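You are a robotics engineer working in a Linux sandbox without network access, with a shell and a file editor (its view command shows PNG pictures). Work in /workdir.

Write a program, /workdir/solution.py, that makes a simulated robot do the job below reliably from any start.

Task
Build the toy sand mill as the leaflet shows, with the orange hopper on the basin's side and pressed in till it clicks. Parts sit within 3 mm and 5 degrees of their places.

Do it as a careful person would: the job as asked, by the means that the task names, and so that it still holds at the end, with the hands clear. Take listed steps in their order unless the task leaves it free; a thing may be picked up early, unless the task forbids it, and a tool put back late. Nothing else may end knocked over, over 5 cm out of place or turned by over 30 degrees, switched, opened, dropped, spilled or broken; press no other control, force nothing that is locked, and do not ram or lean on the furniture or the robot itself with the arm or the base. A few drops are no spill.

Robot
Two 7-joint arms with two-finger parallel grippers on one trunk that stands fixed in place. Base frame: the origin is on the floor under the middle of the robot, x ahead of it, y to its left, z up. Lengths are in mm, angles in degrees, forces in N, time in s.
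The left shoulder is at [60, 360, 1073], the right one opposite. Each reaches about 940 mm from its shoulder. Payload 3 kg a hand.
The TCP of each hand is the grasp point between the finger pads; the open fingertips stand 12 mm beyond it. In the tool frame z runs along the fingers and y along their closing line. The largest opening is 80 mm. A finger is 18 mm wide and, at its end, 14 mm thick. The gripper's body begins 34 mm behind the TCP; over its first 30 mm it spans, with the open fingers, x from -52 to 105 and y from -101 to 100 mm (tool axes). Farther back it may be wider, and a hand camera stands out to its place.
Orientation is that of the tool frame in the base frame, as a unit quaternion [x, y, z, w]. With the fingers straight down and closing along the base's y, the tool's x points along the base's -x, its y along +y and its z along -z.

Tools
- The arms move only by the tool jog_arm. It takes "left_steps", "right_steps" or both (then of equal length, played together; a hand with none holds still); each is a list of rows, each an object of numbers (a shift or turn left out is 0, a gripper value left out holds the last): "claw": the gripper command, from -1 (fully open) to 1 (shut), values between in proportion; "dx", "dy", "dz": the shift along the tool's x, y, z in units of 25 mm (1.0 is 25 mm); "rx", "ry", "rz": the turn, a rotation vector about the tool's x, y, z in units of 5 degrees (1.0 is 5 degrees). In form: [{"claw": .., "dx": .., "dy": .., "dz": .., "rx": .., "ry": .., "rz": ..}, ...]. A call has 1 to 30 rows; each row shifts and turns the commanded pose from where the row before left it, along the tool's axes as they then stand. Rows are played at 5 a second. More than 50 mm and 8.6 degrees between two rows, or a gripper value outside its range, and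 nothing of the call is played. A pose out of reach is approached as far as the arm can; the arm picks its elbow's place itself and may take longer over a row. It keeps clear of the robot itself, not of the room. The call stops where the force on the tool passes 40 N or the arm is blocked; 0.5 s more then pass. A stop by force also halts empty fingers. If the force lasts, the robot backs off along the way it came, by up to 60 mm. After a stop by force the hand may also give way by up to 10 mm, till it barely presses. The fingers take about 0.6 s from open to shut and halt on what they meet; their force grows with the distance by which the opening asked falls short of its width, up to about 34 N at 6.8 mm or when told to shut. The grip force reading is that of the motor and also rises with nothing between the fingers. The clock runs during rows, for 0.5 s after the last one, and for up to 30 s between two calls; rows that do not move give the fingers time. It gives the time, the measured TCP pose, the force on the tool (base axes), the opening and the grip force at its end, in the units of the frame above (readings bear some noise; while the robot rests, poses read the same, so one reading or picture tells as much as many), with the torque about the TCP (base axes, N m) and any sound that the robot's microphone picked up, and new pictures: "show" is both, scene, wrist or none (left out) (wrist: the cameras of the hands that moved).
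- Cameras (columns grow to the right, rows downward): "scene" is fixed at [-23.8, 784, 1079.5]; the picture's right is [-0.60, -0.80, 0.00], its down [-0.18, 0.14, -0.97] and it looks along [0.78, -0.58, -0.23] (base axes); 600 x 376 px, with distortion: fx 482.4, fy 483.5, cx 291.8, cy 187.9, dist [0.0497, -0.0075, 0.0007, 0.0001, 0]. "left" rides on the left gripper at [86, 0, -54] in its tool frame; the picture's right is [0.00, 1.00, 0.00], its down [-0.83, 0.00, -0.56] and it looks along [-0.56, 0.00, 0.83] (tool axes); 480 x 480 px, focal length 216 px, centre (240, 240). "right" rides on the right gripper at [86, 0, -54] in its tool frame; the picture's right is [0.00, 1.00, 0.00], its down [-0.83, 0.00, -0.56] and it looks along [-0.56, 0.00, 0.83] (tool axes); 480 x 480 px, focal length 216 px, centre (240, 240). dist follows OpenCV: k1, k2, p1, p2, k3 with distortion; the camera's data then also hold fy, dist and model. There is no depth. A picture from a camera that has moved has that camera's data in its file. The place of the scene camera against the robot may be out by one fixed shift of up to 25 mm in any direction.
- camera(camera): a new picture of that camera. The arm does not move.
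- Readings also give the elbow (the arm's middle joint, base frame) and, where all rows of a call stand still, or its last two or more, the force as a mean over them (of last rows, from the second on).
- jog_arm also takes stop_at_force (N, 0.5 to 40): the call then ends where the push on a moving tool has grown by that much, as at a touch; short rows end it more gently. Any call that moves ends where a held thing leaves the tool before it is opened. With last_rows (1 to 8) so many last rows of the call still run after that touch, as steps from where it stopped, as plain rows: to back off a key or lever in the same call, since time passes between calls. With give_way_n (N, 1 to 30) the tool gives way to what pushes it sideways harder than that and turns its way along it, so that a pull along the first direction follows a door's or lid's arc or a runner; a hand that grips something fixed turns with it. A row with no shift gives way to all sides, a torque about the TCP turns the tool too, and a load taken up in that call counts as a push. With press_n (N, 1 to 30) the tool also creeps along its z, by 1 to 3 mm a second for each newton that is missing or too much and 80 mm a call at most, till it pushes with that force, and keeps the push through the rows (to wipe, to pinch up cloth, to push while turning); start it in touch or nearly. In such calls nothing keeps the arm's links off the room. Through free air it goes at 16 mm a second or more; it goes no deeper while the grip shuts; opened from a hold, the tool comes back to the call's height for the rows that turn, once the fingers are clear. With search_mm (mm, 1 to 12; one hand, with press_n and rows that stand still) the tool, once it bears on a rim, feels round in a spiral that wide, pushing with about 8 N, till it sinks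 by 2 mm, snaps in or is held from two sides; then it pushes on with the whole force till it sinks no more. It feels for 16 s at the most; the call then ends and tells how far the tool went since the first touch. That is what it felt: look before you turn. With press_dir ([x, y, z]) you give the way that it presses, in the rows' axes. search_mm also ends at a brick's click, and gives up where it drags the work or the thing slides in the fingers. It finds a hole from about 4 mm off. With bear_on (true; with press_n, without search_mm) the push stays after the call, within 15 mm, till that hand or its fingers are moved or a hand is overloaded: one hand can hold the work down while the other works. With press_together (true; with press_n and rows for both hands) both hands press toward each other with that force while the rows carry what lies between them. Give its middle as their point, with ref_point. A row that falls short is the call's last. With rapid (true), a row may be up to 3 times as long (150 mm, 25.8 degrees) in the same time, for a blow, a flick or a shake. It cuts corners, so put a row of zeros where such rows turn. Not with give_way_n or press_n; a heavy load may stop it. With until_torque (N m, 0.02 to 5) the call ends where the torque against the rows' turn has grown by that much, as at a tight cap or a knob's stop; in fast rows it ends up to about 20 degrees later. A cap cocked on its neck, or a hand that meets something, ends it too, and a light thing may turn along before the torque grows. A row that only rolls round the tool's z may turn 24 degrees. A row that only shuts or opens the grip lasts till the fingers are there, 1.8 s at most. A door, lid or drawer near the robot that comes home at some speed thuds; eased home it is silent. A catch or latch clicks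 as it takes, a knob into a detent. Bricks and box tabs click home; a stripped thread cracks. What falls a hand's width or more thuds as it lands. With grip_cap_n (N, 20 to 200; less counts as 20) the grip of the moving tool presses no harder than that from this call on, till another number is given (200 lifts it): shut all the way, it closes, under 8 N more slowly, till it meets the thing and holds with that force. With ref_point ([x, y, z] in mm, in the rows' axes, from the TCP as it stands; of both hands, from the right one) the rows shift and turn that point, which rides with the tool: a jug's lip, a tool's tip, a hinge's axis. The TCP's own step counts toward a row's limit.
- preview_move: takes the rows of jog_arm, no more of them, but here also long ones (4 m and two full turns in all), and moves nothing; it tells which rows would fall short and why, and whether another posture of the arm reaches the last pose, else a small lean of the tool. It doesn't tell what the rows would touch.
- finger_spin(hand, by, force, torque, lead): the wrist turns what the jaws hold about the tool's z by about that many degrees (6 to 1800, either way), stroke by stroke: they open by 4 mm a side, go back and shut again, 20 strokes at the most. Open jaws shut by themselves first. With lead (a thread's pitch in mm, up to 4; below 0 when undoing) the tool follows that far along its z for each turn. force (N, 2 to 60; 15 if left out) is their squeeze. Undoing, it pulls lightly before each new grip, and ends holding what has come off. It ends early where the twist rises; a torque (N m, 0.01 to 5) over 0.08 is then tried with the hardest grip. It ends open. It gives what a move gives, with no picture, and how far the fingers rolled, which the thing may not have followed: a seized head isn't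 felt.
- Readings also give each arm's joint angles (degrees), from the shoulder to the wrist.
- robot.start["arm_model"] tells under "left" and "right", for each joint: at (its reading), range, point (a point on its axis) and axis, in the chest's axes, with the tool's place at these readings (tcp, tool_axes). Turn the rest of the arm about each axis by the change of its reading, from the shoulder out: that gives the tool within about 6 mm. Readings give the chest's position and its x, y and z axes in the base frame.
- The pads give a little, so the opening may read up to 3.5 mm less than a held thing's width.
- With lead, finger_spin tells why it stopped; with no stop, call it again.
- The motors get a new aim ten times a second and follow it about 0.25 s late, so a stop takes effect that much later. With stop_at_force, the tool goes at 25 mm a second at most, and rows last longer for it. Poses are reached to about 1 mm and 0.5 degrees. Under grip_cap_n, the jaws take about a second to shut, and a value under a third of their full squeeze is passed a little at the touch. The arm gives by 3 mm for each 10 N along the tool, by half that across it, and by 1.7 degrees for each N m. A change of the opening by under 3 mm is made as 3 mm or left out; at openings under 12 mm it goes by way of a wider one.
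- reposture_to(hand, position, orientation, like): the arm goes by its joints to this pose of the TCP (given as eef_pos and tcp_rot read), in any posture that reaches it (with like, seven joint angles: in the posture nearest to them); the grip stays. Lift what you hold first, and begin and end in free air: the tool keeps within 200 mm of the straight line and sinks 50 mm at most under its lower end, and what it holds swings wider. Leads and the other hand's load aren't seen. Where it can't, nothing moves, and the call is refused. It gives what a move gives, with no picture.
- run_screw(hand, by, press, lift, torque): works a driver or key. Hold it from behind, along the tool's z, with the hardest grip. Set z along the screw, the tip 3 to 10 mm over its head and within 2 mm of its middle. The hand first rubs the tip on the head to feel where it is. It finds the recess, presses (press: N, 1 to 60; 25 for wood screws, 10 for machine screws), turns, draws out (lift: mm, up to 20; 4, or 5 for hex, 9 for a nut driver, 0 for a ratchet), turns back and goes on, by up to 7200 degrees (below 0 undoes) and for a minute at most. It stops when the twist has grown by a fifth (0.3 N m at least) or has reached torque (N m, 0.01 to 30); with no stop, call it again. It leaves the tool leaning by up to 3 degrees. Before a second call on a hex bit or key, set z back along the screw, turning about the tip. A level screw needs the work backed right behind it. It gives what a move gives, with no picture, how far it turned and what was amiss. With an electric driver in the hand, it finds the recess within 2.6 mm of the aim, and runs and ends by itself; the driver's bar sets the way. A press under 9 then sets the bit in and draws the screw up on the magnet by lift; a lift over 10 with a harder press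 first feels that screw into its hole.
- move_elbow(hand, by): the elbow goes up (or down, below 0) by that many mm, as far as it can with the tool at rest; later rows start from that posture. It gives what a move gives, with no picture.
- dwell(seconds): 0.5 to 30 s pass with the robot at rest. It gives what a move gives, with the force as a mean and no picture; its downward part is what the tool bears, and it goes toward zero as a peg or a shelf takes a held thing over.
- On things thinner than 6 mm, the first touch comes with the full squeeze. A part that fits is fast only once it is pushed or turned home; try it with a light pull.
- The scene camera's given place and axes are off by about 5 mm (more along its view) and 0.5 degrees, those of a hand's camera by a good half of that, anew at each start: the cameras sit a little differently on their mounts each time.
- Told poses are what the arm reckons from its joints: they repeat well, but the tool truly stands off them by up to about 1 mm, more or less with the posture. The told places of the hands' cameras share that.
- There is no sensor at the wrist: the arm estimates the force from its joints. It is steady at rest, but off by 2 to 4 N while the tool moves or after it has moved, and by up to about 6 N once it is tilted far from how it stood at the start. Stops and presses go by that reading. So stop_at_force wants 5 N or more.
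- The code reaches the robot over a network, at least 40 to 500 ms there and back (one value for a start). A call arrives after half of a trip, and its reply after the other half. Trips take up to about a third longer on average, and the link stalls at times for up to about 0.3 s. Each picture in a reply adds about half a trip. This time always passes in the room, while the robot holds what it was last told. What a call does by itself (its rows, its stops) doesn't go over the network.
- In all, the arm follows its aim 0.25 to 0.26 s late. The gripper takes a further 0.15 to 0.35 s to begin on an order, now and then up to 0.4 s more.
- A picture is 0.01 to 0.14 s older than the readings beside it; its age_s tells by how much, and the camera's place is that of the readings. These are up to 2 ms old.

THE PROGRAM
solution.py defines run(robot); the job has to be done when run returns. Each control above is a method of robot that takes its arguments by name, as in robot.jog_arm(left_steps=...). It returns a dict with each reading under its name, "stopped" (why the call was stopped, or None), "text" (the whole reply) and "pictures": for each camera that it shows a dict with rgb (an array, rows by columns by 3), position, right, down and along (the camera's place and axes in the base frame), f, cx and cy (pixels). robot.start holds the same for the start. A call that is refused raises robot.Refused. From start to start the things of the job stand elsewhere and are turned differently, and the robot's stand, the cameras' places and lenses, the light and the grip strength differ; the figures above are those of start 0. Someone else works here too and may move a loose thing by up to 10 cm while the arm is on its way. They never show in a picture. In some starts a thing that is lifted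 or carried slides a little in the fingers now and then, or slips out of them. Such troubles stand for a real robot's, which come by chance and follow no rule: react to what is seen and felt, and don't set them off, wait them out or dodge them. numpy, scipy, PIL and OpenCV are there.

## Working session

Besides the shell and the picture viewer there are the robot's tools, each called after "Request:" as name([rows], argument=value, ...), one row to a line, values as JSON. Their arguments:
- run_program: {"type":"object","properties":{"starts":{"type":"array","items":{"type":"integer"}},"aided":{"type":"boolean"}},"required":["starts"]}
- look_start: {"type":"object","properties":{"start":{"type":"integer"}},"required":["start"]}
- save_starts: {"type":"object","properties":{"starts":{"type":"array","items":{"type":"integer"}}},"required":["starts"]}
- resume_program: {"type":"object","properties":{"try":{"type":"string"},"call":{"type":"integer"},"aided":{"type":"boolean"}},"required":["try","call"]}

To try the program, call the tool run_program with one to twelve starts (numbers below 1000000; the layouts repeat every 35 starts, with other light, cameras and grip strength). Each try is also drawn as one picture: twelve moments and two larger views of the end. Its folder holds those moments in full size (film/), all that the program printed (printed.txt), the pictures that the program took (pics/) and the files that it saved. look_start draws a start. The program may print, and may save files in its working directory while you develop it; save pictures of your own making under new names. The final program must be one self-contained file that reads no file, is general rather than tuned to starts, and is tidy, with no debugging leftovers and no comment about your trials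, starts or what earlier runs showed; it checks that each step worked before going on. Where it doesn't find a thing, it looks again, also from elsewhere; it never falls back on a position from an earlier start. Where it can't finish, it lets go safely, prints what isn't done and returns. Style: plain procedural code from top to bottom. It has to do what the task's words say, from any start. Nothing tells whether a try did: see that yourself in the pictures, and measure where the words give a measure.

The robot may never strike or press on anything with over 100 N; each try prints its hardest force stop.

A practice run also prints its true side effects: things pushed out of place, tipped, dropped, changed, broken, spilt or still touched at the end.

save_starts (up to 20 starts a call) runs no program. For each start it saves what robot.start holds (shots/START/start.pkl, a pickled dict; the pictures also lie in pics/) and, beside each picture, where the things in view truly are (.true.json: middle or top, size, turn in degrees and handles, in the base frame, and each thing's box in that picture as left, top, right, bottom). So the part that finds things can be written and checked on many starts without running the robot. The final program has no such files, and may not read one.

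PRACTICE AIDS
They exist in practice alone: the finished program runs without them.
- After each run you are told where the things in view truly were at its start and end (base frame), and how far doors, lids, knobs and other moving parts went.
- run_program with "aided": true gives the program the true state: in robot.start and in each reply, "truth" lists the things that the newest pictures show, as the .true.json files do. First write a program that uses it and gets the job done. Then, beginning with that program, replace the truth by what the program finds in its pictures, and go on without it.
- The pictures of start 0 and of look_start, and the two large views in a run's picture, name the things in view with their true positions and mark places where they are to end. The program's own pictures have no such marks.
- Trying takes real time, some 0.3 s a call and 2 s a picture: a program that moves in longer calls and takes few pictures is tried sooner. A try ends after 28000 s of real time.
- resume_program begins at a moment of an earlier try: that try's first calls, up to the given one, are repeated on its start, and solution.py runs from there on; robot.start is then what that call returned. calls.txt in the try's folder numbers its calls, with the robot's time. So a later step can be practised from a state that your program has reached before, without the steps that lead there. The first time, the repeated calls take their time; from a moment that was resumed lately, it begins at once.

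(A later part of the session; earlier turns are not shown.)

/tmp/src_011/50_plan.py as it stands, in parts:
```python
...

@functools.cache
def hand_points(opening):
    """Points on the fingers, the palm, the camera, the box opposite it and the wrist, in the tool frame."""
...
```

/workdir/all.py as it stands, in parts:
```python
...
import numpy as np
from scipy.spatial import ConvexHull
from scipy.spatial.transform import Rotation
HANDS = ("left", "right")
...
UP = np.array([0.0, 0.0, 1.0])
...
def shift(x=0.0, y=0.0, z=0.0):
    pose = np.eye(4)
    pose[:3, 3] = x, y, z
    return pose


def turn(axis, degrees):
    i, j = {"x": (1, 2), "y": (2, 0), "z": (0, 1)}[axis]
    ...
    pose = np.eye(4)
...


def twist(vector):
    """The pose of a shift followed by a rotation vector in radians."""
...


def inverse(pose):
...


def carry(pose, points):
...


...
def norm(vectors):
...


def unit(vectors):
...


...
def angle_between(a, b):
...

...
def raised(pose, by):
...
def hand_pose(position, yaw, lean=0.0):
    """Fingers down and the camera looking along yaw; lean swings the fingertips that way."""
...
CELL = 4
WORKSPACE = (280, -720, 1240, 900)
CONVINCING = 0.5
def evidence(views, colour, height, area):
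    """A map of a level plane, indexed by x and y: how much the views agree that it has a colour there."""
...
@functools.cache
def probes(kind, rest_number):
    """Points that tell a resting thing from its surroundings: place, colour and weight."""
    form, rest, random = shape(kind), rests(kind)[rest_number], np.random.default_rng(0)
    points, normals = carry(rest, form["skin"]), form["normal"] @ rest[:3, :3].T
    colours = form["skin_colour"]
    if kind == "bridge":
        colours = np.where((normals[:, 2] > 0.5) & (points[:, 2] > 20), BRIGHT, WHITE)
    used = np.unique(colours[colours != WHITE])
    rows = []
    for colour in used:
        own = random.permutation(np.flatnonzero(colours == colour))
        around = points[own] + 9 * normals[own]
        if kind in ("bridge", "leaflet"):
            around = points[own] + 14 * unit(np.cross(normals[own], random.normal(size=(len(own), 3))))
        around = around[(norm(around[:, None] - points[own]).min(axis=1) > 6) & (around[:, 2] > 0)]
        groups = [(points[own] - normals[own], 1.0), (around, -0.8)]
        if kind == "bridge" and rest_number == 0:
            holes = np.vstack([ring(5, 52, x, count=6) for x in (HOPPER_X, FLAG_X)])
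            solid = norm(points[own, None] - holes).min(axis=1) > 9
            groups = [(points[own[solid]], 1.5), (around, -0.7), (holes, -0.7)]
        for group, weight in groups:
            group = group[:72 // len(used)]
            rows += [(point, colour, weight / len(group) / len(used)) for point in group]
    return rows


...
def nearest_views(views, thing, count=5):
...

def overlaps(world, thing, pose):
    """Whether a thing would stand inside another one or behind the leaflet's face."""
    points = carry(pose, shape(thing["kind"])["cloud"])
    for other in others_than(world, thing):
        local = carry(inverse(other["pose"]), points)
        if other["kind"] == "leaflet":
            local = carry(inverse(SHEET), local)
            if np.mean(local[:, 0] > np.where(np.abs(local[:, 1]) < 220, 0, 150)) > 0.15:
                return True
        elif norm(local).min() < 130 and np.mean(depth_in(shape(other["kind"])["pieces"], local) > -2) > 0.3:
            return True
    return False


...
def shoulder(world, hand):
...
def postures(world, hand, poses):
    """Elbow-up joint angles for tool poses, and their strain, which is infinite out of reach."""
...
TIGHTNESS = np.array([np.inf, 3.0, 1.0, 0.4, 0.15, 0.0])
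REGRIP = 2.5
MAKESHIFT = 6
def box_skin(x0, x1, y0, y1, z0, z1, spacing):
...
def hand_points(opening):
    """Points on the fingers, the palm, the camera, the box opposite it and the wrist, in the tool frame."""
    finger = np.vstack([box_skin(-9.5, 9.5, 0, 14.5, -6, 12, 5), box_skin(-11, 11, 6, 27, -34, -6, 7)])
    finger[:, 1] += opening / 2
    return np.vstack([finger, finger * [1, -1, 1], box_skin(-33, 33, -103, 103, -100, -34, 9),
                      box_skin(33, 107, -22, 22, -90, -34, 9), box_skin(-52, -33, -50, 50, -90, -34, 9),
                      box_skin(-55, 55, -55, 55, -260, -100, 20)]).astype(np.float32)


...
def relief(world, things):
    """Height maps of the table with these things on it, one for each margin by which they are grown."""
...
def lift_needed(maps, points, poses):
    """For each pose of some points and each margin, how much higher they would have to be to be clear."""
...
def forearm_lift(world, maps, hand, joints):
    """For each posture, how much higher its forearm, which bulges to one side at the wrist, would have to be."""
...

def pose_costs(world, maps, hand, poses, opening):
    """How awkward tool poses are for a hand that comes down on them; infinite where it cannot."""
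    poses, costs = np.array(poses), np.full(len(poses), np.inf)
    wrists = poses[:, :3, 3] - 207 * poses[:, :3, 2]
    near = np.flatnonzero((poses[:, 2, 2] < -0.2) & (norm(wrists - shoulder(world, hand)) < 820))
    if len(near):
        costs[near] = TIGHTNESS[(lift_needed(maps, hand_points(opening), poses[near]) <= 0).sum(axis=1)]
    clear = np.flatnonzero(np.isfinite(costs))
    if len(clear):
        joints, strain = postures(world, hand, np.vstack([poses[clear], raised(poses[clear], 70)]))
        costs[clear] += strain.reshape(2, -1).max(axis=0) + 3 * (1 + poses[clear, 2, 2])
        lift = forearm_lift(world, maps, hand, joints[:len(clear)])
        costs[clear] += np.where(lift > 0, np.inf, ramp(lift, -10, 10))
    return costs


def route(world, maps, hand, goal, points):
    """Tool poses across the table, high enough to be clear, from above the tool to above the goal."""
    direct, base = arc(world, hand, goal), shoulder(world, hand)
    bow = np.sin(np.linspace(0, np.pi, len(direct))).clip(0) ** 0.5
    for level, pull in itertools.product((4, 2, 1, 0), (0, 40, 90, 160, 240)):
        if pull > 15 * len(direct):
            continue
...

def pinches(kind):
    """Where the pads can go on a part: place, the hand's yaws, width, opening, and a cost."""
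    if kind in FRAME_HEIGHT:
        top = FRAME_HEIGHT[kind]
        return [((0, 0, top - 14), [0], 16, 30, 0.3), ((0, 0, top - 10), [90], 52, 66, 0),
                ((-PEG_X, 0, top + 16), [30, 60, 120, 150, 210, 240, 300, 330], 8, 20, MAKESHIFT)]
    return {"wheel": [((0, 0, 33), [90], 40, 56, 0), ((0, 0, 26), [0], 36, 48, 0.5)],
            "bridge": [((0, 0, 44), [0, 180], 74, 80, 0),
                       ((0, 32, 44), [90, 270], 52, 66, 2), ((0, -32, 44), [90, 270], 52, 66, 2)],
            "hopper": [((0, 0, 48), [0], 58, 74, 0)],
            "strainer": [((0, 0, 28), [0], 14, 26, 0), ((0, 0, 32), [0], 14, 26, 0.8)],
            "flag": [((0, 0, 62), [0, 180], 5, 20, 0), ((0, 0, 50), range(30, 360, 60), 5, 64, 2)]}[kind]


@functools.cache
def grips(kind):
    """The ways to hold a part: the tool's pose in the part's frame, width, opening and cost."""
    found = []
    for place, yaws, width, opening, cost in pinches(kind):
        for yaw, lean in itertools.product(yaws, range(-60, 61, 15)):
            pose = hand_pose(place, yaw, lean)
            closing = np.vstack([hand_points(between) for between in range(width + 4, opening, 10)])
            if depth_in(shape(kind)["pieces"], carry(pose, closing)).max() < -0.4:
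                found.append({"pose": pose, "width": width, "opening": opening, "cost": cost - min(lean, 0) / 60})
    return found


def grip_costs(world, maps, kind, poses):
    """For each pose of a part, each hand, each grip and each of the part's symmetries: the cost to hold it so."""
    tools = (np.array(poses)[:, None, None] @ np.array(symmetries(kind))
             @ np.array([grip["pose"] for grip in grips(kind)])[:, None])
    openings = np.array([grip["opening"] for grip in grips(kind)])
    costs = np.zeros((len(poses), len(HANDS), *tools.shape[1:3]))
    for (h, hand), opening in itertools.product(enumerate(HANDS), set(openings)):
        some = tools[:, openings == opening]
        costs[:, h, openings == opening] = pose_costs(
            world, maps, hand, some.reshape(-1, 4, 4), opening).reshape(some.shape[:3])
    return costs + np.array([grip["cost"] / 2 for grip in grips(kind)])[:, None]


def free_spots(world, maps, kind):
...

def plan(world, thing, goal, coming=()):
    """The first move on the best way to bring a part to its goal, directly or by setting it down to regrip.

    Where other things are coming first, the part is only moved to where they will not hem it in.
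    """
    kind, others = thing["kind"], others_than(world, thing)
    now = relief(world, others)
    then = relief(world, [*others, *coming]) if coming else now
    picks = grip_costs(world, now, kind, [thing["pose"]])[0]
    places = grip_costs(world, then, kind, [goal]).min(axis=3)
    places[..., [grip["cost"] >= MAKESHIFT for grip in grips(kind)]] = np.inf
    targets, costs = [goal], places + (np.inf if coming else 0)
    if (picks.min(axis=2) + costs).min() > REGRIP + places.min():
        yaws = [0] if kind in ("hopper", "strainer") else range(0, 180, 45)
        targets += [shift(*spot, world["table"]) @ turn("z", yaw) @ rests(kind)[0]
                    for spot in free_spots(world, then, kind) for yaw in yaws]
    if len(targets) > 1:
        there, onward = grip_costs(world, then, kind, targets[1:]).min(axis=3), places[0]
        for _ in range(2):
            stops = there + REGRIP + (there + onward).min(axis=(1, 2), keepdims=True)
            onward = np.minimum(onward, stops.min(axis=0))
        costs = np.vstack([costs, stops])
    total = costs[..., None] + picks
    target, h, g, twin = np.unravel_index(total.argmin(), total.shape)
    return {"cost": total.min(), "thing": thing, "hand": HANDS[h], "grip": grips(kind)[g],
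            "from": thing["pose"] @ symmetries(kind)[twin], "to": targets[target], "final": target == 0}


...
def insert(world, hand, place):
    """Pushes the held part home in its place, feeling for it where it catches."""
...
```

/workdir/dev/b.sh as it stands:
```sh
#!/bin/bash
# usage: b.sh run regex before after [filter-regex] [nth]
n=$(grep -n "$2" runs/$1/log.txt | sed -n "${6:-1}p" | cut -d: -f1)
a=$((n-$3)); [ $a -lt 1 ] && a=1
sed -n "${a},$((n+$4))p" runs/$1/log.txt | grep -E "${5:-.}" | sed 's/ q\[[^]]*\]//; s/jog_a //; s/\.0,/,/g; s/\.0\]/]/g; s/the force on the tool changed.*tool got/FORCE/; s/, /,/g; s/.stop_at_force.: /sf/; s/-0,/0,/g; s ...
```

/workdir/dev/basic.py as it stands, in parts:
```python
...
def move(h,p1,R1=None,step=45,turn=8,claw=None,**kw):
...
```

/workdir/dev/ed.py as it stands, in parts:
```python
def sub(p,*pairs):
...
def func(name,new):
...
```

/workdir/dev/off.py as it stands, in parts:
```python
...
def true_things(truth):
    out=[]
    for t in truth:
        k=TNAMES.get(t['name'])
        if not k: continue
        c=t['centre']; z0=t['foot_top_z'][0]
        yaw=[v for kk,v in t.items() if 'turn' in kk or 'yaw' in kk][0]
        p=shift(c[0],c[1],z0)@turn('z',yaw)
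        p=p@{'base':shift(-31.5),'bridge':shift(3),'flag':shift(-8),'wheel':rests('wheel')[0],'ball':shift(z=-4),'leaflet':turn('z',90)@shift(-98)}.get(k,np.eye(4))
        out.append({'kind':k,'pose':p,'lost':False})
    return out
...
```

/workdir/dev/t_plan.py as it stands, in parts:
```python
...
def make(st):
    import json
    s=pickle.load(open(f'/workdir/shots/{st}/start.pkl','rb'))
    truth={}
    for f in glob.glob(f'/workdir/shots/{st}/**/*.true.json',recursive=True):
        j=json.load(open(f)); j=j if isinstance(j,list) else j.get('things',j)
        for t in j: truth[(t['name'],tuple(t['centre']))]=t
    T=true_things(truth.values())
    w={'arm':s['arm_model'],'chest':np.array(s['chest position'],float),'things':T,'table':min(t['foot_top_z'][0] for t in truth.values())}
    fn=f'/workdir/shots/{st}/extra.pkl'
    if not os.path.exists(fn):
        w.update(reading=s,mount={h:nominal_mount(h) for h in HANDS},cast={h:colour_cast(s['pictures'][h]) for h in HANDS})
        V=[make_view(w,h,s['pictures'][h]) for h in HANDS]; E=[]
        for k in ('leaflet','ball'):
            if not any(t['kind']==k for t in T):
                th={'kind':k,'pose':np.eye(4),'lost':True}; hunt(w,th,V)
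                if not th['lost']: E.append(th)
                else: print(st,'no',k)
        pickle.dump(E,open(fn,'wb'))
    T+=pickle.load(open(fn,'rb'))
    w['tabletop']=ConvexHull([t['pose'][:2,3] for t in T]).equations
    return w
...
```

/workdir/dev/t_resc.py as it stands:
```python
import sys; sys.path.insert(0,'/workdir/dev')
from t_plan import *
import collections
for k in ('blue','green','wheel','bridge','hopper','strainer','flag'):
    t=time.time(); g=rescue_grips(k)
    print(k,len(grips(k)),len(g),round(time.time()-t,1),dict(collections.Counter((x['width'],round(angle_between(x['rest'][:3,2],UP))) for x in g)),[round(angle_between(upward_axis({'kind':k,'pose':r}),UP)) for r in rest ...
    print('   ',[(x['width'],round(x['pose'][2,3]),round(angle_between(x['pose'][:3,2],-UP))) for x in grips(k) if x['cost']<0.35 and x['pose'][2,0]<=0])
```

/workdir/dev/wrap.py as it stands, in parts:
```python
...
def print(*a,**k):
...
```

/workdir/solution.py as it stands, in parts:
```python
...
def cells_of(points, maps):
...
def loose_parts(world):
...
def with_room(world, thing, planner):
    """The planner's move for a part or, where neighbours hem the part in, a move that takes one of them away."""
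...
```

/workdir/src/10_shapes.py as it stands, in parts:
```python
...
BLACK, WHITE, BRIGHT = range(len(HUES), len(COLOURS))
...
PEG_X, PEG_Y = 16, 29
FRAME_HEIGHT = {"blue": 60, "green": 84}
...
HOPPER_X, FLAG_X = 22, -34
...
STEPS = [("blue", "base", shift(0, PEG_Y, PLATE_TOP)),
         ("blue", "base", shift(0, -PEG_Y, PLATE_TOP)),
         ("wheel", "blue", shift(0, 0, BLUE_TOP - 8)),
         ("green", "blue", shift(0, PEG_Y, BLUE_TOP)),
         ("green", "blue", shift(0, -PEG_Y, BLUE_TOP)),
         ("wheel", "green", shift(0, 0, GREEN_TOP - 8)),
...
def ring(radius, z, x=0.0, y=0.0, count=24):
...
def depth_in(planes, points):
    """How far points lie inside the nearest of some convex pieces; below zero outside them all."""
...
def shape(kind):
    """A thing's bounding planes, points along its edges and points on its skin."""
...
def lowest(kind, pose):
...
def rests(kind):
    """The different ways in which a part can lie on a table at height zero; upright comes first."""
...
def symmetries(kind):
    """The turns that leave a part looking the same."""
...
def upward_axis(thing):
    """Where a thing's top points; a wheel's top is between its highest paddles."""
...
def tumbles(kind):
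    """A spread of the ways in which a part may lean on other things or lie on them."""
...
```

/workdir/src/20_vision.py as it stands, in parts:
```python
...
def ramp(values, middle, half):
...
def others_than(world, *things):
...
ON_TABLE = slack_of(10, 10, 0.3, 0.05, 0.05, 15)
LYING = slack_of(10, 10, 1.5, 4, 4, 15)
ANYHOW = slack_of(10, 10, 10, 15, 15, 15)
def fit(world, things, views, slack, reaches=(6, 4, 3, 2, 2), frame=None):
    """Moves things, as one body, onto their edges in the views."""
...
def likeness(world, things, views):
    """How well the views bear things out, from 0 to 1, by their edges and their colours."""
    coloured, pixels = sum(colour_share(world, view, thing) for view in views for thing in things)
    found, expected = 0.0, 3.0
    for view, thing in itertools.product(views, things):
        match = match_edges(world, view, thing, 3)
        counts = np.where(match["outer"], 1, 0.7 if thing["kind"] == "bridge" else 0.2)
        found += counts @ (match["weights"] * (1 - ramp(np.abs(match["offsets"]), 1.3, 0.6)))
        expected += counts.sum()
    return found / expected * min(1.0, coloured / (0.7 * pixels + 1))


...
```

```bash
cd /workdir && cat > /tmp/e1.py <<'EOF'
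import sys; sys.path.insert(0,'/workdir/dev')
from ed import *
sub('00','from scipy.spatial import ConvexHull','from scipy.spatial import ConvexHull, KDTree')
sub('20','    coloured, pixels = sum(colour_share','    coloured, pixels, _ = sum(colour_share')
sub('30','@functools.cache\ndef probes','def probes')
func('probes','''
def probes(kind, rest):
    """Points that tell a resting thing from its surroundings: place, colour and weight."""
    form, random = shape(kind), np.random.default_rng(0)
    points, normals = carry(rest, form["skin"]), form["normal"] @ rest[:3, :3].T
    colours = form["skin_colour"]
    if kind == "bridge":
        colours = np.where((normals[:, 2] > 0.5) & (points[:, 2] > 20), BRIGHT, WHITE)
    used = np.unique(colours[colours != WHITE])
    rows = []
    for colour in used:
        own = random.permutation(np.flatnonzero(colours == colour))
        around = points[own] + 9 * normals[own]
        if kind in ("bridge", "leaflet"):
            around = points[own] + 14 * unit(np.cross(normals[own], random.normal(size=(len(own), 3))))
        around = around[(KDTree(points[own]).query(around)[0] > 6) & (around[:, 2] > 0)]
        groups = [(points[own] - normals[own], 1.0), (around, -0.8)]
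        if kind == "bridge" and rest[2, 2] > 0.9:
            holes = carry(rest, np.vstack([ring(5, 52, x, count=6) for x in (HOPPER_X, FLAG_X)]))
            solid = KDTree(holes).query(points[own])[0] > 9
            groups = [(points[own[solid]], 1.5), (around, -0.7), (holes, -0.7)]
        for group, weight in groups:
            group = group[:72 // len(used)]
            rows += [(point, colour, weight / len(group) / len(used)) for point in group]
    return rows
''')
func('sweep','''
def sweep(world, thing, rest, views, area, layers, count):
    """The best scores and poses for a thing resting somewhere in the area; layers keeps the evidence."""
    kind, table, marks = thing["kind"], world["table"], probes(thing["kind"], rest)
    points = np.array([point for point, _, _ in marks])
    border = 1 + int(norm(points[:, :2]).max() / CELL)
    maps = []
    for point, colour, weight in marks:
        key = (colour, CELL * round((table + point[2]) / CELL))
        if key not in layers:
            layers[key] = evidence(views, *key, area)
        maps.append(np.pad(layers[key] * np.float32(weight), border))
    rows, columns = np.array(maps[0].shape) - 2 * border
    is_round = kind in ("hopper", "strainer", "ball") and abs(rest[2, 2]) > 0.99
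    yaws = [0] if is_round else range(-60, 61, 2) if kind == "leaflet" else range(0, 360, 10)
    scores = np.zeros((len(yaws), rows, columns), np.float32)
    for score, yaw in zip(scores, yaws):
        cells = border + np.round(carry(turn("z", yaw), points)[:, :2] / CELL).astype(int)
        for layer, (i, j) in zip(maps, cells):
            score += layer[i:i + rows, j:j + columns]
    best = []
    for _ in range(40):
        k, i, j = np.unravel_index(scores.argmax(), scores.shape)
        if len(best) == count or scores[k, i, j] < 0.08:
            break
        pose = shift(area[0] + CELL * i, area[1] + CELL * j, table) @ turn("z", yaws[k]) @ rest
        if not overlaps(world, thing, pose):
            best.append((float(scores[k, i, j]), pose))
        alike = np.abs((np.array(yaws) - yaws[k] + 90) % 180 - 90) < 25
        scores[alike, max(i - 6, 0):i + 7, max(j - 6, 0):j + 7] = -1
    return [(score, pose) for score, pose in best if score > 0.5 * best[0][0]]
''')
sub('30','''def overlaps(world, thing, pose):''','''def body_of(world, thing):
    """A thing and all that moves with it."""
    return world["mill"] if thing["kind"] == "base" else [thing]


def put(world, thing, pose, lost=False):
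    """Notes where a thing is, with all that is built on it."""
    for part in body_of(world, thing):
        part["pose"], part["lost"] = pose @ part["place"], lost


def overlaps(world, thing, pose):''','for other in others_than(world, thing):\n        local','for other in others_than(world, *body_of(world, thing)):\n        local')
func('hunt','''
def try_out(world, thing, views, candidates, slack):
    """Fits a thing from the most promising of some scored poses. Returns each one's merit, likeness and pose."""
    trials, body = [], body_of(world, thing)
    for score, pose in sorted(candidates, key=lambda candidate: -candidate[0])[:10]:
        centre = shift(*carry(pose, shape(thing["kind"])["middle"]))
        for yaw in (0, 180) if thing["kind"] in ("bridge", "base") or pose[2, 2] < 0.99 else (0,):
            put(world, thing, centre @ turn("z", yaw) @ inverse(centre) @ pose)
            near = nearest_views(views, thing)
            fit(world, body, near, slack, (12, 9, 7, 5, 4, 3, 2))
            if not overlaps(world, thing, thing["pose"]):
                match = likeness(world, body, near)
                trials.append((match + 0.5 * score, match, thing["pose"]))
    return trials


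def hunt(world, thing, views, area=WORKSPACE, fallen=False):
    """Searches the views for a thing. It is noted at its likeliest place, but stays lost unless that convinces."""
    kind, layers, trials = thing["kind"], {}, [(0.4, 0, thing["pose"])]
    rounds = [(rests(kind)[:1], 5, ON_TABLE)]
    if fallen and kind != "base":
        rounds = [(rests(kind), 3, LYING), (tumbles(kind), 1, ANYHOW)]
        due, _, place = STEPS[len(world["mill"]) - 1]
        seats = [raised(world["mill"][0]["pose"] @ place, height) for height in (0, 10) if kind == due]
        trials += try_out(world, thing, views, [(0.5, pose) for pose in [thing["pose"], *seats]], ANYHOW)
    for poses, count, slack in rounds:
        candidates = [found for pose in poses for found in sweep(world, thing, pose, views, area, layers, count)]
        if kind == "leaflet":
            trials += [(1 + score, 2 * score, pose) for score, pose in candidates]
        else:
            trials += try_out(world, thing, views, candidates, slack)
        if max(match for _, match, _ in trials) > 0.7:
            break
    _, match, pose = max(trials, key=lambda trial: trial[0])
    put(world, thing, pose, lost=match < CONVINCING)
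    return match
''')
EOF
python3 /tmp/e1.py && diff <(cat /tmp/src_011/50_plan.py) src/50_plan.py && echo same; grep -n "entry_to\|landing\|plan_rescue" src/*.py
```

```text
same
src/60_task.py:215:    require(travel(world, hand, entry_to(thing["pose"] @ grip["pose"]), grip["opening"]),
src/60_task.py:220:    way_in = [raised(entry_to(tool), view["tool"][2, 3] - entry_to(tool)[2, 3]), entry_to(tool), tool]
src/60_task.py:294:    rest, _ = landing(thing["kind"], inverse(thing["in_hand"]), thing["opening"])
```

```bash
cd /workdir && cat > /tmp/e2.py <<'EOF'
import sys; sys.path.insert(0,'/workdir/dev')
from ed import *
sub('50','''                      box_skin(33, 107, -22, 22, -90, -34, 9), box_skin(-52, -33, -50, 50, -90, -34, 9),
                      box_skin(-55, 55, -55, 55, -260, -100, 20)]).astype(np.float32)''',
'''                      box_skin(33, 98, -22, 22, -90, -47, 9), box_skin(108, 109, -22, 22, -90, -58, 9),
                      box_skin(-52, -33, -50, 50, -90, -41, 9),
                      box_skin(-55, 55, -55, 55, -260, -100, 20)]).astype(np.float32)''')
func('pose_costs','''
def pose_costs(world, maps, hand, poses, opening):
    """How awkward tool poses are for a hand that comes down on them; infinite where it cannot."""
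    poses, costs = np.array(poses), np.full(len(poses), np.inf)
    wrists = poses[:, :3, 3] - 207 * poses[:, :3, 2]
    near = np.flatnonzero((poses[:, 2, 2] < -0.2) & (norm(wrists - shoulder(world, hand)) < 820))
    for first in range(0, len(near), 200):
        batch = near[first:first + 200]
        costs[batch] = TIGHTNESS[(lift_needed(maps, hand_points(opening), poses[batch]) <= 0).sum(axis=1)]
    clear = np.flatnonzero(np.isfinite(costs))
    if len(clear):
        joints, strain = postures(world, hand, np.vstack([poses[clear], raised(poses[clear], 70)]))
        lift = forearm_lift(world, maps, hand, joints[:len(clear)])
        costs[clear] += 3 * (1 + poses[clear, 2, 2]) + 2 * np.abs(poses[clear, 2, 1])
        costs[clear] += strain.reshape(2, -1).max(axis=0) + np.where(lift > 0, np.inf, ramp(lift, -10, 10))
    return costs


def entry_to(tool, distance=30):
    """The pose above a grip from which the fingers slide round the part."""
    return shift(*(distance * unit(UP - tool[2, 1] * tool[:3, 1]))) @ tool
''')
func('pinches','''
def pinches(kind):
    """Where the pads can go on an upright part: place, the hand's yaws, width, opening, and a cost."""
    if kind in FRAME_HEIGHT:
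        top = FRAME_HEIGHT[kind]
        return [((0, 0, top - 19), [90], 52, 66, 0), ((0, 0, top - 10), [90], 52, 66, 1),
                ((0, 0, top - 19), [0], 16, 30, 0.3), ((0, 0, top - 13), [0], 16, 30, 1),
                ((-PEG_X, 0, top + 16), [30, 60, 120, 150, 210, 240, 300, 330], 8, 20, MAKESHIFT)]
    return {"wheel": [((0, 0, 20), [90], 32, 56, 0), ((0, 0, 31), [90], 40, 56, 1), ((0, 0, 23), [0], 36, 48, 1)],
            "bridge": [((0, 0, 30), [0, 180], 74, 80, 0), ((0, 0, 44), [0, 180], 74, 80, 1),
                       ((0, 32, 44), [90, 270], 52, 66, 3), ((0, -32, 44), [90, 270], 52, 66, 3)],
            "hopper": [((0, 0, 43), [0], 58, 74, 0), ((0, 0, 49), [0], 58, 74, 1)],
            "strainer": [((0, 0, 28), [0], 14, 26, 0), ((0, 0, 32), [0], 14, 26, 0.8)],
            "flag": [((0, 0, 62), [0, 180], 5, 20, 0), ((0, 0, 50), range(30, 360, 60), 5, 64, 2)]}[kind]


def rescue_pinches(kind):
    """Where the pads can go on a fallen part: place, the hand's yaws, width and opening."""
    if kind in FRAME_HEIGHT:
        return [((0, 0, z), [yaw], width, width + 16)
                for z in (FRAME_HEIGHT[kind] - 22, 14) for yaw, width in ((90, 52), (0, 16))]
    return {"wheel": [((0, 0, 26), [90], 40, 56), ((0, 28, 0), [90, 120, 270, 300], 7, 22)],
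            "bridge": [((0, 0, 30), [0, 180], 74, 80), ((36, 0, 45), [0, 180], 42, 58),
                       ((-42, 0, 45), [0, 180], 42, 58), ((0, PEG_Y, 22), [90, 270], 52, 68),
                       ((0, -PEG_Y, 22), [90, 270], 52, 68)],
            "hopper": [((0, 0, 44), [0], 58, 74), ((0, 0, 7), [0], 23, 40)],
            "strainer": [((0, 0, 11), [0], 58, 74), ((0, 0, 22), [0], 14, 28)],
            "flag": [((0, 0, 11), range(0, 360, 12), 20, 34)]}[kind]


def hits(kind, tool, points):
    """Whether points of a hand, whose pose is given in a part's frame, touch that part."""
    points = carry(tool, points)
    points = points[norm(points - shape(kind)["middle"]) < shape(kind)["radius"] + 1]
    return (depth_in(shape(kind)["pieces"], points) > -0.4).any()


def can_close(kind, tool, width, opening):
    """Whether the pads, and nothing else of the hand, meet a part at the given width."""
    pad = box_skin(-7, 7, width / 2 - 2, width / 2, -5, 7, 3)
    return (hits(kind, tool, pad) and hits(kind, tool, pad * [1, -1, 1])
            and not any(hits(kind, tool, hand_points(between)) for between in range(width + 4, opening, 10)))


def landing(kind, tool, opening):
    """How a part that is held so can be put on a table at height zero, and a cost for that.

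    Some parts right themselves from a slant; an upturned one is laid on its side first.
    """
    most = {"flag": 15, "strainer": 60, "bridge": 15}.get(kind, 0)
    best = np.inf, np.eye(4)
    for slant, twin in itertools.product([*range(-most, most + 1, 15), 90, -90], symmetries(kind)[:6]):
        rest = twist([0, 0, 0, *(np.radians(slant) * (twin @ tool)[:3, 1])]) @ twin
        rest = raised(rest, -lowest(kind, rest))
        held = rest @ tool
        if held[2, 2] < -0.2 and carry(held, hand_points(opening))[:, 2].min() > 2:
            cost = 3 * (1 + held[2, 2]) + (4 * REGRIP if abs(slant) == 90 else abs(slant) / 15)
            best = min(best, (cost, rest), key=lambda option: option[0])
    return best[::-1]
''')
func('grips','''
def grips(kind):
    """The ways to hold an upright part: the tool's pose in the part's frame, width, opening and cost."""
    found = []
    for place, yaws, width, opening, cost in pinches(kind):
        for yaw, lean in itertools.product(yaws, range(-60, 61, 15)):
            pose = hand_pose(place, yaw, lean)
            if can_close(kind, pose, width, opening):
                found.append({"pose": pose, "width": width, "opening": opening, "cost": cost - min(lean, 0) / 60})
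    return found


@functools.cache
def rescue_grips(kind):
    """The ways to hold a fallen part, each with the pose in which it can then be put down."""
    found = []
    for place, yaws, width, opening in rescue_pinches(kind):
        for yaw, lean, back in itertools.product(yaws, range(-180, 180, 15), (4, 13)):
            pose = hand_pose(place, yaw, lean) @ shift(z=-back)
            if can_close(kind, pose, width, opening):
                rest, cost = landing(kind, pose, opening)
                found.append({"pose": pose, "width": width, "opening": opening, "cost": 2 * cost + back / 9,
                              "rest": rest})
    return [grip for grip in found if np.isfinite(grip["cost"])]
''')
func('grip_costs','''
def grip_costs(world, maps, kind, poses, choice=grips):
    """For each pose of a part, each hand, each grip and each of the part's symmetries: the cost to hold it so."""
    tools = (np.array(poses)[:, None, None] @ np.array(symmetries(kind))
             @ np.array([grip["pose"] for grip in choice(kind)])[:, None])
    openings = np.array([grip["opening"] for grip in choice(kind)])
    costs = np.zeros((len(poses), len(HANDS), *tools.shape[1:3]))
    for (h, hand), opening in itertools.product(enumerate(HANDS), set(openings)):
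        some = tools[:, openings == opening]
        costs[:, h, openings == opening] = pose_costs(
            world, maps, hand, some.reshape(-1, 4, 4), opening).reshape(some.shape[:3])
    return costs + np.array([grip["cost"] / 2 for grip in choice(kind)])[:, None]
''')
sub('50','''def plan(world, thing, goal, coming=()):''','''def plan_rescue(world, thing):
    """The best move that takes up a fallen part and puts it down more upright."""
    kind, maps = thing["kind"], relief(world, others_than(world, thing))
    picks = grip_costs(world, maps, kind, [thing["pose"]], rescue_grips)[0]
    places = np.array([shift(*spot, world["table"]) @ turn("z", yaw)
                       for spot in free_spots(world, maps, kind) for yaw in range(0, 360, 30)]).reshape(-1, 4, 4)
    moves = [{"cost": np.inf}]
    for h, g, twin in zip(*np.unravel_index(np.argsort(picks, axis=None), picks.shape)):
        if np.isinf(picks[h, g, twin]) or len(moves) > 12 or not len(places):
            break
        grip, pose = rescue_grips(kind)[g], thing["pose"] @ symmetries(kind)[twin]
        if not any(hits(kind, inverse(pose) @ entry_to(pose @ grip["pose"], height), hand_points(grip["opening"]))
                   for height in range(4, 60, 4)):
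            costs = pose_costs(world, maps, HANDS[h], places @ grip["rest"] @ grip["pose"], grip["opening"])
            moves.append({"cost": picks[h, g, twin] + costs.min() / 2, "thing": thing, "hand": HANDS[h], "grip": grip,
                          "from": pose, "to": places[costs.argmin()] @ grip["rest"], "final": False})
    return min(moves, key=lambda move: move["cost"])


def plan(world, thing, goal, coming=()):''','''    kind, others = thing["kind"], others_than(world, thing)
    now =''','''    if angle_between(upward_axis(thing), UP) > 15:
        return plan_rescue(world, thing)
    kind, others = thing["kind"], others_than(world, thing)
    now =''')
EOF
python3 /tmp/e2.py && sed -i "s/out.append({'kind':k,'pose':p,'lost':False})/out.append({'kind':k,'pose':p,'lost':False,'place':np.eye(4)})/" dev/off.py && export OMP_NUM_THREADS=1 OPENBLAS_NUM_THREADS=1 && python3 dev/t_resc.py
```

```text
blue 108 98 0.2 {(52, 90): 22, (52, 0): 19, (16, 90): 40, (16, 0): 17} [0, 90, 90, 180] 52
    [(52, 41, 0), (52, 41, 15), (52, 41, 30), (52, 41, 45), (52, 41, 60), (16, 41, 0), (16, 41, 15), (16, 41, 30), (16, 41, 45), (16, 41, 60)]
green 108 89 0.2 {(52, 90): 19, (52, 0): 20, (16, 90): 31, (16, 0): 19} [0, 90, 90, 180] 52
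    [(52, 65, 0), (52, 65, 15), (52, 65, 30), (52, 65, 45), (52, 65, 60), (16, 65, 0), (16, 65, 15), (16, 65, 30), (16, 65, 45), (16, 65, 60)]
wheel 19 48 0.2 {(40, 90): 12, (40, 0): 18, (7, 180): 5, (7, 90): 8, (7, 0): 5} [0, 59, 30, 66, 90] 10
    [(32, 20, 0)]
bridge 16 207 0.3 {(74, 90): 24, (74, 0): 16, (42, 90): 34, (42, 15): 8, (42, 0): 41, (52, 90): 46, (52, 15): 16, (52, 0): 22} [0, 55, 90, 90, 90, 180, 62, 90] 96
    [(74, 30, 0), (74, 30, 15), (74, 30, 0), (74, 30, 15)]
hopper 18 39 0.1 {(58, 90): 20, (58, 0): 18, (23, 90): 1} [0, 65, 180] 12
    [(58, 43, 0), (58, 43, 15), (58, 43, 30), (58, 43, 45), (58, 43, 60)]
strainer 14 45 0.2 {(58, 90): 8, (58, 60): 4, (58, 45): 5, (58, 30): 5, (58, 15): 9, (58, 0): 4, (14, 0): 8, (14, 15): 1, (14, 30): 1} [0, 138, 180] 12
    [(14, 28, 0), (14, 28, 15), (14, 28, 60)]
flag 42 708 0.7 {(20, 90): 447, (20, 15): 110, (20, 0): 151} [0, 97, 91, 97, 97, 97, 91, 97, 97, 77, 152, 97, 180] 96
    [(5, 62, 0), (5, 62, 15), (5, 62, 30), (5, 62, 45), (5, 62, 60), (5, 62, 0), (5, 62, 15), (5, 62, 30), (5, 62, 45), (5, 62, 60)]
```

```bash
cd /workdir && export OMP_NUM_THREADS=1 OPENBLAS_NUM_THREADS=1 && sed -i "s/    T+=pickle.load(open(fn,'rb'))/    T+=[{**t,'place':np.eye(4)} for t in pickle.load(open(fn,'rb'))]; w['mill']=[t for t in T if t['kind']=='base']; w['setbacks']=0/" dev/t_plan.py && (python3 dev/t_plan.py $(seq 0 17) > /tmp/a.txt 2>&1 & python3 dev/t_plan.py $(seq 18 34) > /tmp/b.txt 2>&1; wait) ; cat /tmp/a.txt /tmp/b.txt
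```

```text
0 .....whe:r32/0/3.5> ..... 11 22
1 .blu:l52/0/3.1 .fla:l5/15/3.0> .hop:l58/45/6.3> ..bri:l74/15/2.2 .str:r14/0/3.5> .. 13 32
2 .blu:l52/15/1.6 ..gre:r52/0/2.7> ...... 11 27
3 .blu:l16/0/3.3 .hop:l58/30/3.6> .gre:l52/0/1.6 whe:r40/15/1.9 ..str:r14/30/3.0 . 11 18
4 .......... 10 16
5 .gre:r52/0/3.3> ..hop:l58/0/2.5> ....... 12 31
6 ......bri:r74/15/2.2 .str:l14/45/4.9 . 10 18
7 .......hop:r58/45/2.1 .. 10 16
8 .blu:l52/0/1.6 .str:l14/15/4.3> ....... 11 18
9 .bri:l74/0/3.3> ...gre:r52/0/2.6> ....str:l14/15/1.7 . 12 29
10 .blu:l52/15/2.0 .fla:l5/15/3.5> ....... 11 17
11 .......... 10 16
12 ....gre:r52/15/1.6 .hop:l58/0/2.8> .... 11 20
13 .gre:l16/0/3.2> .whe:l40/0/1.6 ..whe:l32/0/1.6 ..str:r14/0/3.5> .. 12 24
14 .blu:l8/30/10.3> .......str:r14/30/2.7 fla:l5/0/3.4  11 51
15 blu:r52/15/2.5 blu:l52/0/3.5> ........fla:l5/15/3.9> . 12 28
16 ......bri:l74/15/2.4 ... 10 17
17 .blu:r16/0/4.2> ...gre:r16/15/3.3> .....fla:l5/15/1.8  12 36
18 .........fla:l5/15/3.6  10 19
19 .......... 10 13
20 .......... 10 15
21 .blu:l16/15/2.4 .....hop:r58/45/2.5 str:r14/30/2.6 fla:l5/15/1.6  10 17
22 ......bri:l74/15/2.6 .str:r14/30/2.6 . 10 14
23 blu:l52/30/1.9 blu:l16/0/1.9 ........ 10 14
24 blu:l16/15/1.6 blu:l52/30/2.8 ...whe:r40/15/1.6 bri:l74/15/1.6 ... 10 21
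25 .....whe:r40/15/1.9 bri:l74/0/2.4 hop:r58/30/2.4 .. 10 12
26 ......bri:l74/30/3.0 .str:r14/15/1.6 . 10 17
27 .blu:l52/45/8.9> .whe:r40/0/1.6 ..whe:l40/30/5.3> .bri:l74/0/2.9> .... 13 56
28 .blu:r52/15/2.5 ........ 10 16
29 .......... 10 14
30 .......... 10 12
31 ........str:l14/15/2.2 . 10 17
32 .blu:l16/0/2.9> ......... 11 29
33 .blu:l52/15/2.1 ........ 10 16
34 .....whe:r32/0/3.5> .hop:l58/0/4.8> bri:l74/30/2.3 .str:r14/0/3.5> .. 13 30
```

```bash
cd /workdir && export OMP_NUM_THREADS=1 OPENBLAS_NUM_THREADS=1 && cat src/*.py dev/wrap.py > solution.py && python3 -m pyflakes solution.py 2>/dev/null | head; cat > dev/t_mc.py <<'EOF'
import sys; sys.path.insert(0,'/workdir/dev')
from t_plan import *
import collections
rng=np.random.default_rng(int(sys.argv[1])); res=collections.defaultdict(list)
REST={'blue':[1,2,3],'green':[1,2,3],'wheel':[1,3],'bridge':[1,2,3,5,6],'hopper':[1,2],'strainer':[1],'flag':[1,2]}
for st in sys.argv[2:]:
    w=make(st)
    for k,(kind,_,place) in enumerate(STEPS):
        th=[t for t in loose_parts(w) if t['kind']==kind][0]; p0=th['pose']; goal=w['mill'][0]['pose']@place
        if k not in (0,3,5):
          for r in REST[kind]:
            for _ in range(50):
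                s=rng.random()**2; xy=p0[:2,3]*(1-s)+goal[:2,3]*s+rng.normal(size=2)*30
                th['pose']=shift(*xy,w['table'])@turn('z',rng.random()*360)@rests(kind)[r]
                maps=relief(w,others_than(w,th))
                if (maps[cells_of(carry(th['pose'],shape(kind)['cloud']),maps)][:,0]<w['table']+2).all(): break
            t=time.time(); m0=plan_rescue(w,th); m=with_room(w,th,plan_next)
            key=(kind,r,round(angle_between(upward_axis(th),UP)))
            res[key].append(f"{m0['cost']:.0f}"+('' if m['cost']==m0['cost'] else f"/{m['cost']:.0f}"))
        th['pose']=goal; th['place']=place; w['mill'].append(th)
for k,v in res.items(): print(k,*v)
EOF
nohup python3 dev/t_mc.py 0 0 3 7 12 15 21 26 30 > /tmp/mc.txt 2>&1 &
```

```text
(no output)
```

Request:
run_program(starts=[9,12], aided=true)

```text
start 9: the program ran to its end; ended at 932 s after 423 calls; force stops 0; side effects: none; picture: runs/013_start9/film.png
truly, at the start (base frame, mm): yellow mill base middle [725.0, 141.0, 748.0], turned 170.0 degrees; blue side frame middle [616.0, 273.0, 771.0], turned 54.0 degrees; blue side frame middle [491.0, 112.0, 771.0], turned 167.0 degrees; red paddle wheel middle [719.0, 413.0, 770.0], turned 158.0 degrees; green side frame middle [684.0, -293.0, 783.0], turned -1.0 degrees; green side frame middle [735.0, -125.0, 783.0], turned -49.0 degrees; red paddle wheel middle [593.0, 4.0, 770.0], turned 87.0 degrees; white bridge middle [733.0, 270.0, 762.0], turned -177.0 degrees; purple strainer middle [765.0, -4.0, 753.0], turned 14.0 degrees; pink flag middle [842.0, 519.0, 779.0], turned 56.0 degrees; orange hopper middle [518.0, -210.0, 763.0], turned -176.0 degrees; tennis ball middle [864.0, -270.0, 773.0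], turned 102.0 degrees; black trinket dish middle [864.0, -270.0, 746.0], turned -78.0 degrees
truly, at the end (base frame, mm): yellow mill base middle [727.0, 138.0, 748.0], turned 171.0 degrees; blue side frame middle [754.0, 105.0, 785.0], turned -9.0 degrees; blue side frame middle [763.0, 162.0, 785.0], turned 171.0 degrees; red paddle wheel middle [759.0, 133.0, 801.0], turned -9.0 degrees; green side frame middle [764.0, 162.0, 857.0], turned -8.0 degrees; green side frame middle [754.0, 104.0, 857.0], turned -9.0 degrees; red paddle wheel middle [759.0, 133.0, 885.0], turned -9.0 degrees; white bridge middle [762.0, 132.0, 920.0], turned 171.0 degrees; purple strainer middle [738.0, 136.0, 994.0], turned 18.0 degrees; pink flag middle [785.0, 129.0, 978.0], turned 172.0 degrees; orange hopper middle [738.0, 136.0, 960.0], turned -177.0 degrees
Setback: the green frame does not go home
Setback: the mill left its place

start 12: the program ran to its end; ended at 1036 s after 552 calls; force stops 0; side effects: none; picture: runs/013_start12/film.png
truly, at the start (base frame, mm): yellow mill base middle [624.0, 189.0, 750.0], turned 117.0 degrees; blue side frame middle [494.0, 58.0, 773.0], turned -126.0 degrees; blue side frame middle [475.0, 152.0, 773.0], turned 4.0 degrees; red paddle wheel middle [671.0, 523.0, 771.0], turned -58.0 degrees; green side frame middle [680.0, 34.0, 785.0], turned -164.0 degrees; green side frame middle [665.0, -186.0, 785.0], turned -36.0 degrees; red paddle wheel middle [764.0, -56.0, 771.0], turned 17.0 degrees; white bridge middle [523.0, 337.0, 764.0], turned 94.0 degrees; purple strainer middle [589.0, -270.0, 755.0], turned -74.0 degrees; pink flag middle [496.0, 455.0, 781.0], turned -116.0 degrees; orange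 hopper middle [802.0, 106.0, 765.0], turned -145.0 degrees; tennis ball middle [860.0, -190.0, 775.0], turned 75.0 degrees; black trinket dish middle [860.0, -190.0, 748.0], turned -105.0 degrees
truly, at the end (base frame, mm): yellow mill base middle [623.0, 189.0, 750.0], turned 116.0 degrees; blue side frame middle [611.0, 148.0, 787.0], turned -64.0 degrees; blue side frame middle [663.0, 173.0, 787.0], turned -64.0 degrees; red paddle wheel middle [637.0, 161.0, 803.0], turned -64.0 degrees; green side frame middle [611.0, 148.0, 859.0], turned 116.0 degrees; green side frame middle [663.0, 173.0, 859.0], turned -64.0 degrees; red paddle wheel middle [637.0, 160.0, 887.0], turned -64.0 degrees; white bridge middle [639.0, 158.0, 922.0], turned 116.0 degrees; purple strainer middle [628.0, 179.0, 996.0], turned -73.0 degrees; pink flag middle [668.0, 412.0, 745.0], turned 106.0 degrees; orange hopper middle [628.0, 180.0, 962.0], turned -148.0 degrees
Setback: the green frame slipped out of the fingers
Setback: the mill left its place
Setback: the flag slipped out of the fingers
Setback: the flag left its place
Setback: the flag left its place
Setback: the flag left its place
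Setback: the flag left its place
Setback: the flag left its place
Setback: the flag left its place
Setback: the flag left its place
Setback: the flag left its place
Setback: the flag left its place
Not done: the flag is not in its place.
```

```bash
cd /workdir && export OMP_NUM_THREADS=1 OPENBLAS_NUM_THREADS=1 && cat /tmp/mc.txt; python3 dev/events.py runs/013_start9 runs/013_start12 | cut -c1-200 | head -40; bash dev/b.sh 013_start9 "does not go home" 200 0 "PLAN|held|insert|line_up<" | tail -42
```

```text
('blue', 1, 90) 6 10 13/9 6/6 12 4 2 10/7
('blue', 2, 90) 15/14 inf/15 13/6 4 11 11 3 11
('blue', 3, 180) 13 13 13 12 13 12 13 13
('wheel', 1, 59) 2 2 1 1 1 3 1 2
('wheel', 3, 66) 2 3 2 2 2 2 2 3
('green', 1, 90) 10 2 10 4 11/5 inf/17 3 5
('green', 2, 90) 3 11 4 inf/14 12/6 12 6 11/7
('green', 3, 180) 12 13 12 13 14 13 13 14
('bridge', 1, 55) 1 2 1 1 1 2 2 2
('bridge', 2, 90) 5 3 2 3 2 4 2 3
('bridge', 3, 90) 5 5 4 4 14 5 4 6
('bridge', 5, 180) 12 12 12 13 12 12 12 13
('bridge', 6, 62) 1 2 1 1 1 1 1 1
('hopper', 1, 65) 2 2 inf inf 12 3 2 3
('hopper', 2, 180) 13 inf 13 13 13 14 13 13
('strainer', 1, 138) 6 inf 11 6 8 8 inf 6
('flag', 1, 97) 4 16 3 5 10 16 inf 3
('flag', 2, 91) inf 12 12 3 inf inf 3 10
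013_start9
  pic45 set_down<set_aside off green [ 686. -105.  798.]->[689.0, -104.0, 783.0] yaw -0->1.0 tilt 0 tool [ 687. -105.  856.]
  pic54 set_down<set_aside off green [730. 149. 875.]->[678.0, 159.0, 789.0] yaw -180->-9.0 tilt 1 tool [730. 149. 948.]
013_start12
  pic57 set_down<set_aside off bridge [655. 131. 941.]->[840.0, -125.0, 775.0] yaw 90->148.0 tilt 20 tool [ 655.  136. 1001.]
  pic63 look_around<find_again off ball [ 861. -190.  775.]->[861.0, -197.0, 775.0] yaw 7->74.0 tilt 12 tool [622.  94. 965.]
142 PIC 34 left insert<add_to_mill
     held green mid [751.1,104.2,882.7] yaw -10.7 tilt 0.3 in hand [14.7,-0.5,48.9] like 0.73 | true [753,105,868] yaw -10.0 tilt 0 z [821,916]
     fit locate insert 1 blue mid [750.2,105.2,785.9] yaw 169.4 tilt 0.1 moved [0,-0.1,0.1] [0,0,0.1] like 0.73 | true [750,106,785] yaw -10.0 tilt 0 z [750,821]
143 l insert<add_to_mill  t310.8 p[752.6,104.4,891.4] F[0.3,-0.3,-0.5] w15.9 g26.2  
144 PIC 35 left line_up<insert
     held green mid [750.9,104,888] yaw -10.7 tilt 0.3 in hand [14.7,-0.5,48.9] like 0.73 | true [753,105,874] yaw -10.0 tilt 0 z [826,921]
145 l line_up<insert {sf7} t313.3 p[751.5,105.6,878.5] F[-1.1,-2,0.8] w15.9 g26.1  
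146 PIC 36 left line_up<insert
     held green mid [750,105.5,875.3] yaw -10.7 tilt 0.4 in hand [14.7,-0.5,48.9] like 0.72 | true [751,106,861] yaw -10.0 tilt 1 z [813,909]
147 l line_up<insert {sf7} t315.5 p[752.2,106.2,876.6] F[-0.8,-0.9,-0.6] w15.9 g25.8  
148 l insert<add_to_mill {sf7} t317.2 p[751.9,106,875.1] F[-1.1,0.7,-0.3] w15.9 g25.5 stopped in row 4 (left hand): FORCE"}
149 l press<insert {'press_n': 8} t319.7 p[751.9,105.8,875] F[-3.35,1.68,6.98] w15.9 g25.6  
150 PIC 37 left insert<add_to_mill
     held green mid [750.4,105.4,871.9] yaw -10.7 tilt 0.3 in hand [14.7,-0.5,48.9] like 0.71 | true [752,106,858] yaw -10.0 tilt 1 z [810,905]
     fit locate insert 1 blue mid [750.4,105.5,785.8] yaw 169.4 tilt 0.1 moved [0.1,0.1,0] [0,0,0] like 0.71 | true [751,106,786] yaw -10.0 tilt 1 z [750,821]
151 l insert<add_to_mill  t322.0 p[751.4,105.7,880.2] F[-1,-0.4,-1.1] w15.9 g25.8  
152 PIC 38 left line_up<insert
     held green mid [750.1,105.4,876.8] yaw -10.7 tilt 0.3 in hand [14.7,-0.5,48.9] like 0.73 | true [751,106,863] yaw -10.0 tilt 1 z [815,910]
153 l line_up<insert {sf7} t324.2 p[752.6,105.3,878.1] F[-2.1,-1.1,-0.5] w15.9 g26.2  
154 PIC 39 left line_up<insert
     held green mid [751.1,104.9,874.4] yaw -10.7 tilt 0.3 in hand [14.7,-0.5,48.9] like 0.73 | true [753,106,860] yaw -10.0 tilt 1 z [813,908]
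155 l line_up<insert {sf7} t326.4 p[752,105.6,876.9] F[-1,0.7,-1] w15.9 g26.2  
156 l insert<add_to_mill {sf7} t328.1 p[751.9,105.7,875.3] F[-0.6,-0.7,-0.6] w15.9 g25.5 stopped in row 4 (left hand): FORCE"}
157 l press<insert {'press_n': 8} t330.6 p[752.1,105.2,875.2] F[-3.27,-0.6,7.34] w15.9 g26.0  
158 l press<insert {'press_n': 10,'search_mm': 3} t347.6 p[750.6,107.1,874.7] F[-1.77,0.28,7.51] w15.9 g26.0  {'the left tool went since the first touch': [-1.5,1.8,-0.6]}
159 PIC 40 left insert<add_to_mill
     held green mid [749,107,871.4] yaw -12.0 tilt 0.9 in hand [14.7,-0.5,48.9] like 0.76 | true [751,107,857] yaw -11.0 tilt 0 z [810,905]
     fit locate insert 1 blue mid [750.6,105.8,786.1] yaw 169.2 tilt 0.1 moved [0,0.2,0] [0,0,-0.2] like 0.72 | true [751,107,785] yaw -10.0 tilt 1 z [750,821]
160 l insert<add_to_mill  t349.9 p[749.7,107.3,879.8] F[-0.2,-1.1,-1.7] w15.9 g25.3  
161 PIC 41 left line_up<insert
     held green mid [748.5,107.2,876] yaw -11.0 tilt 0.4 in hand [14.7,-0.5,48.9] like 0.74 | true [750,108,862] yaw -10.0 tilt 1 z [814,910]
162 l line_up<insert {sf7} t352.1 p[751.9,106.7,878.3] F[-1.5,-0.9,-0.3] w15.9 g25.9  
163 PIC 42 left line_up<insert
     held green mid [750.5,106.4,874.8] yaw -11.0 tilt 0.1 in hand [14.7,-0.5,48.9] like 0.76 | true [752,107,861] yaw -10.0 tilt 1 z [813,909]
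164 l line_up<insert {sf7} t354.3 p[752.1,106.4,876.2] F[-0.8,0.1,-0.4] w15.9 g26.1  
165 l insert<add_to_mill {sf7} t356.2 p[752.5,106.2,875.1] F[-1.2,0,1.4] w15.9 g25.8 stopped in row 5 (left hand): FORCE"}
166 l press<insert {'press_n': 8} t358.7 p[752.6,105.9,874.9] F[-1.53,-0.42,6.39] w15.9 g26.0  
167 l press<insert {'press_n': 10,'search_mm': 5} t375.8 p[747.6,105.3,875.3] F[-2.09,0.46,7.38] w15.9 g25.5  {'the left tool went since the first touch': [-5.2,-0.5,0.4]}
168 PIC 43 left insert<add_to_mill
     held green mid [746.2,105,871.8] yaw -10.9 tilt 0.7 in hand [14.7,-0.5,48.9] like 0.72 | true [748,105,858] yaw -10.0 tilt 3 z [810,907]
     fit locate insert 1 blue mid [752.8,104.2,786] yaw 170.3 tilt 0.0 moved [0.2,0,0] [0,0,0] like 0.7 | true [752,105,786] yaw -10.0 tilt 3 z [750,823]
169 l insert<add_to_mill  t378.1 p[745.5,106.9,879.9] F[-0.2,-0.4,-0.8] w15.9 g26.3  
```

```bash
cd /workdir && export OMP_NUM_THREADS=1 OPENBLAS_NUM_THREADS=1 && bash dev/b.sh 013_start9 "PIC 34 " 32 0 "PLAN|held|PIC|fit"; python3 dev/rv.py 013_start9 "[30,31,32,33]" green
```

```text
122 PIC 29 left add_to_mill<make_a_move
     fit follow add_to_ 3 base mid [724.4,140.3,747.9] yaw 169.7 tilt 0.0 moved [0.1,0.1,-0.3] [0,0,0.1] like 0.74 | true [724,140,748] yaw 169.0 tilt 0 z [736,761]
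PLAN green mid [734.9,-125.9,783.3] yaw 131.1 tilt 0.0 left width 16 lean 15 cost 0.7 to [750.3,106.1,809.4] yaw 169.7 tilt 0.0 True
128 PIC 30 left pick_up<make_a_move
     fit follow sight 1 green mid [734.4,-125.4,783.7] yaw -48.9 tilt 0.0 moved [-0.5,0.5,0.4] [0,0,0] like 0.95 | true [735,-125,783] yaw -49.0 tilt 0 z [736,831]
130 PIC 31 left pick_up<make_a_move
     fit follow sight 1 green mid [733.5,-125.8,783.7] yaw -51.0 tilt 0.0 moved [-0.9,-0.4,0.4] [0,0,-2.1] like 0.68 | true [735,-125,783] yaw -49.0 tilt 0 z [736,831]
136 PIC 32 left line_up<insert
     held green mid [749.3,105.5,939.8] yaw -9.2 tilt 0.4 in hand [14.7,-0.5,48.9] like 0.73 | true [751,106,926] yaw -8.0 tilt 0 z [878,973]
     fit follow locate 4 base mid [724.2,139.7,748.3] yaw 169.5 tilt 0.1 moved [-0.2,-0.6,0.1] [0,0,-0.2] like 0.79 | true [724,140,748] yaw 169.0 tilt 0 z [736,761]
     fit locate line_up 1 blue mid [750,105.4,785.4] yaw 169.7 tilt 0.0 moved [0,-0.1,0] [0,0,0.2] like 0.87 | true [750,106,785] yaw -10.0 tilt 0 z [750,821]
138 PIC 33 left line_up<insert
     held green mid [750.6,105.1,882.8] yaw -10.2 tilt 0.3 in hand [14.7,-0.5,48.9] like 0.73 | true [752,106,868] yaw -9.0 tilt 0 z [821,916]
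     fit follow locate 4 base mid [724.5,139.9,748.9] yaw 169.3 tilt 0.0 moved [0.2,0.2,0.7] [0,0,-0.2] like 0.69 | true [724,140,748] yaw 169.0 tilt 0 z [736,761]
     fit locate line_up 1 blue mid [750.1,105.5,786] yaw 169.3 tilt 0.1 moved [0,0,0] [0,0,0] like 0.76 | true [750,106,785] yaw -10.0 tilt 0 z [750,821]
142 PIC 34 left insert<add_to_mill
```

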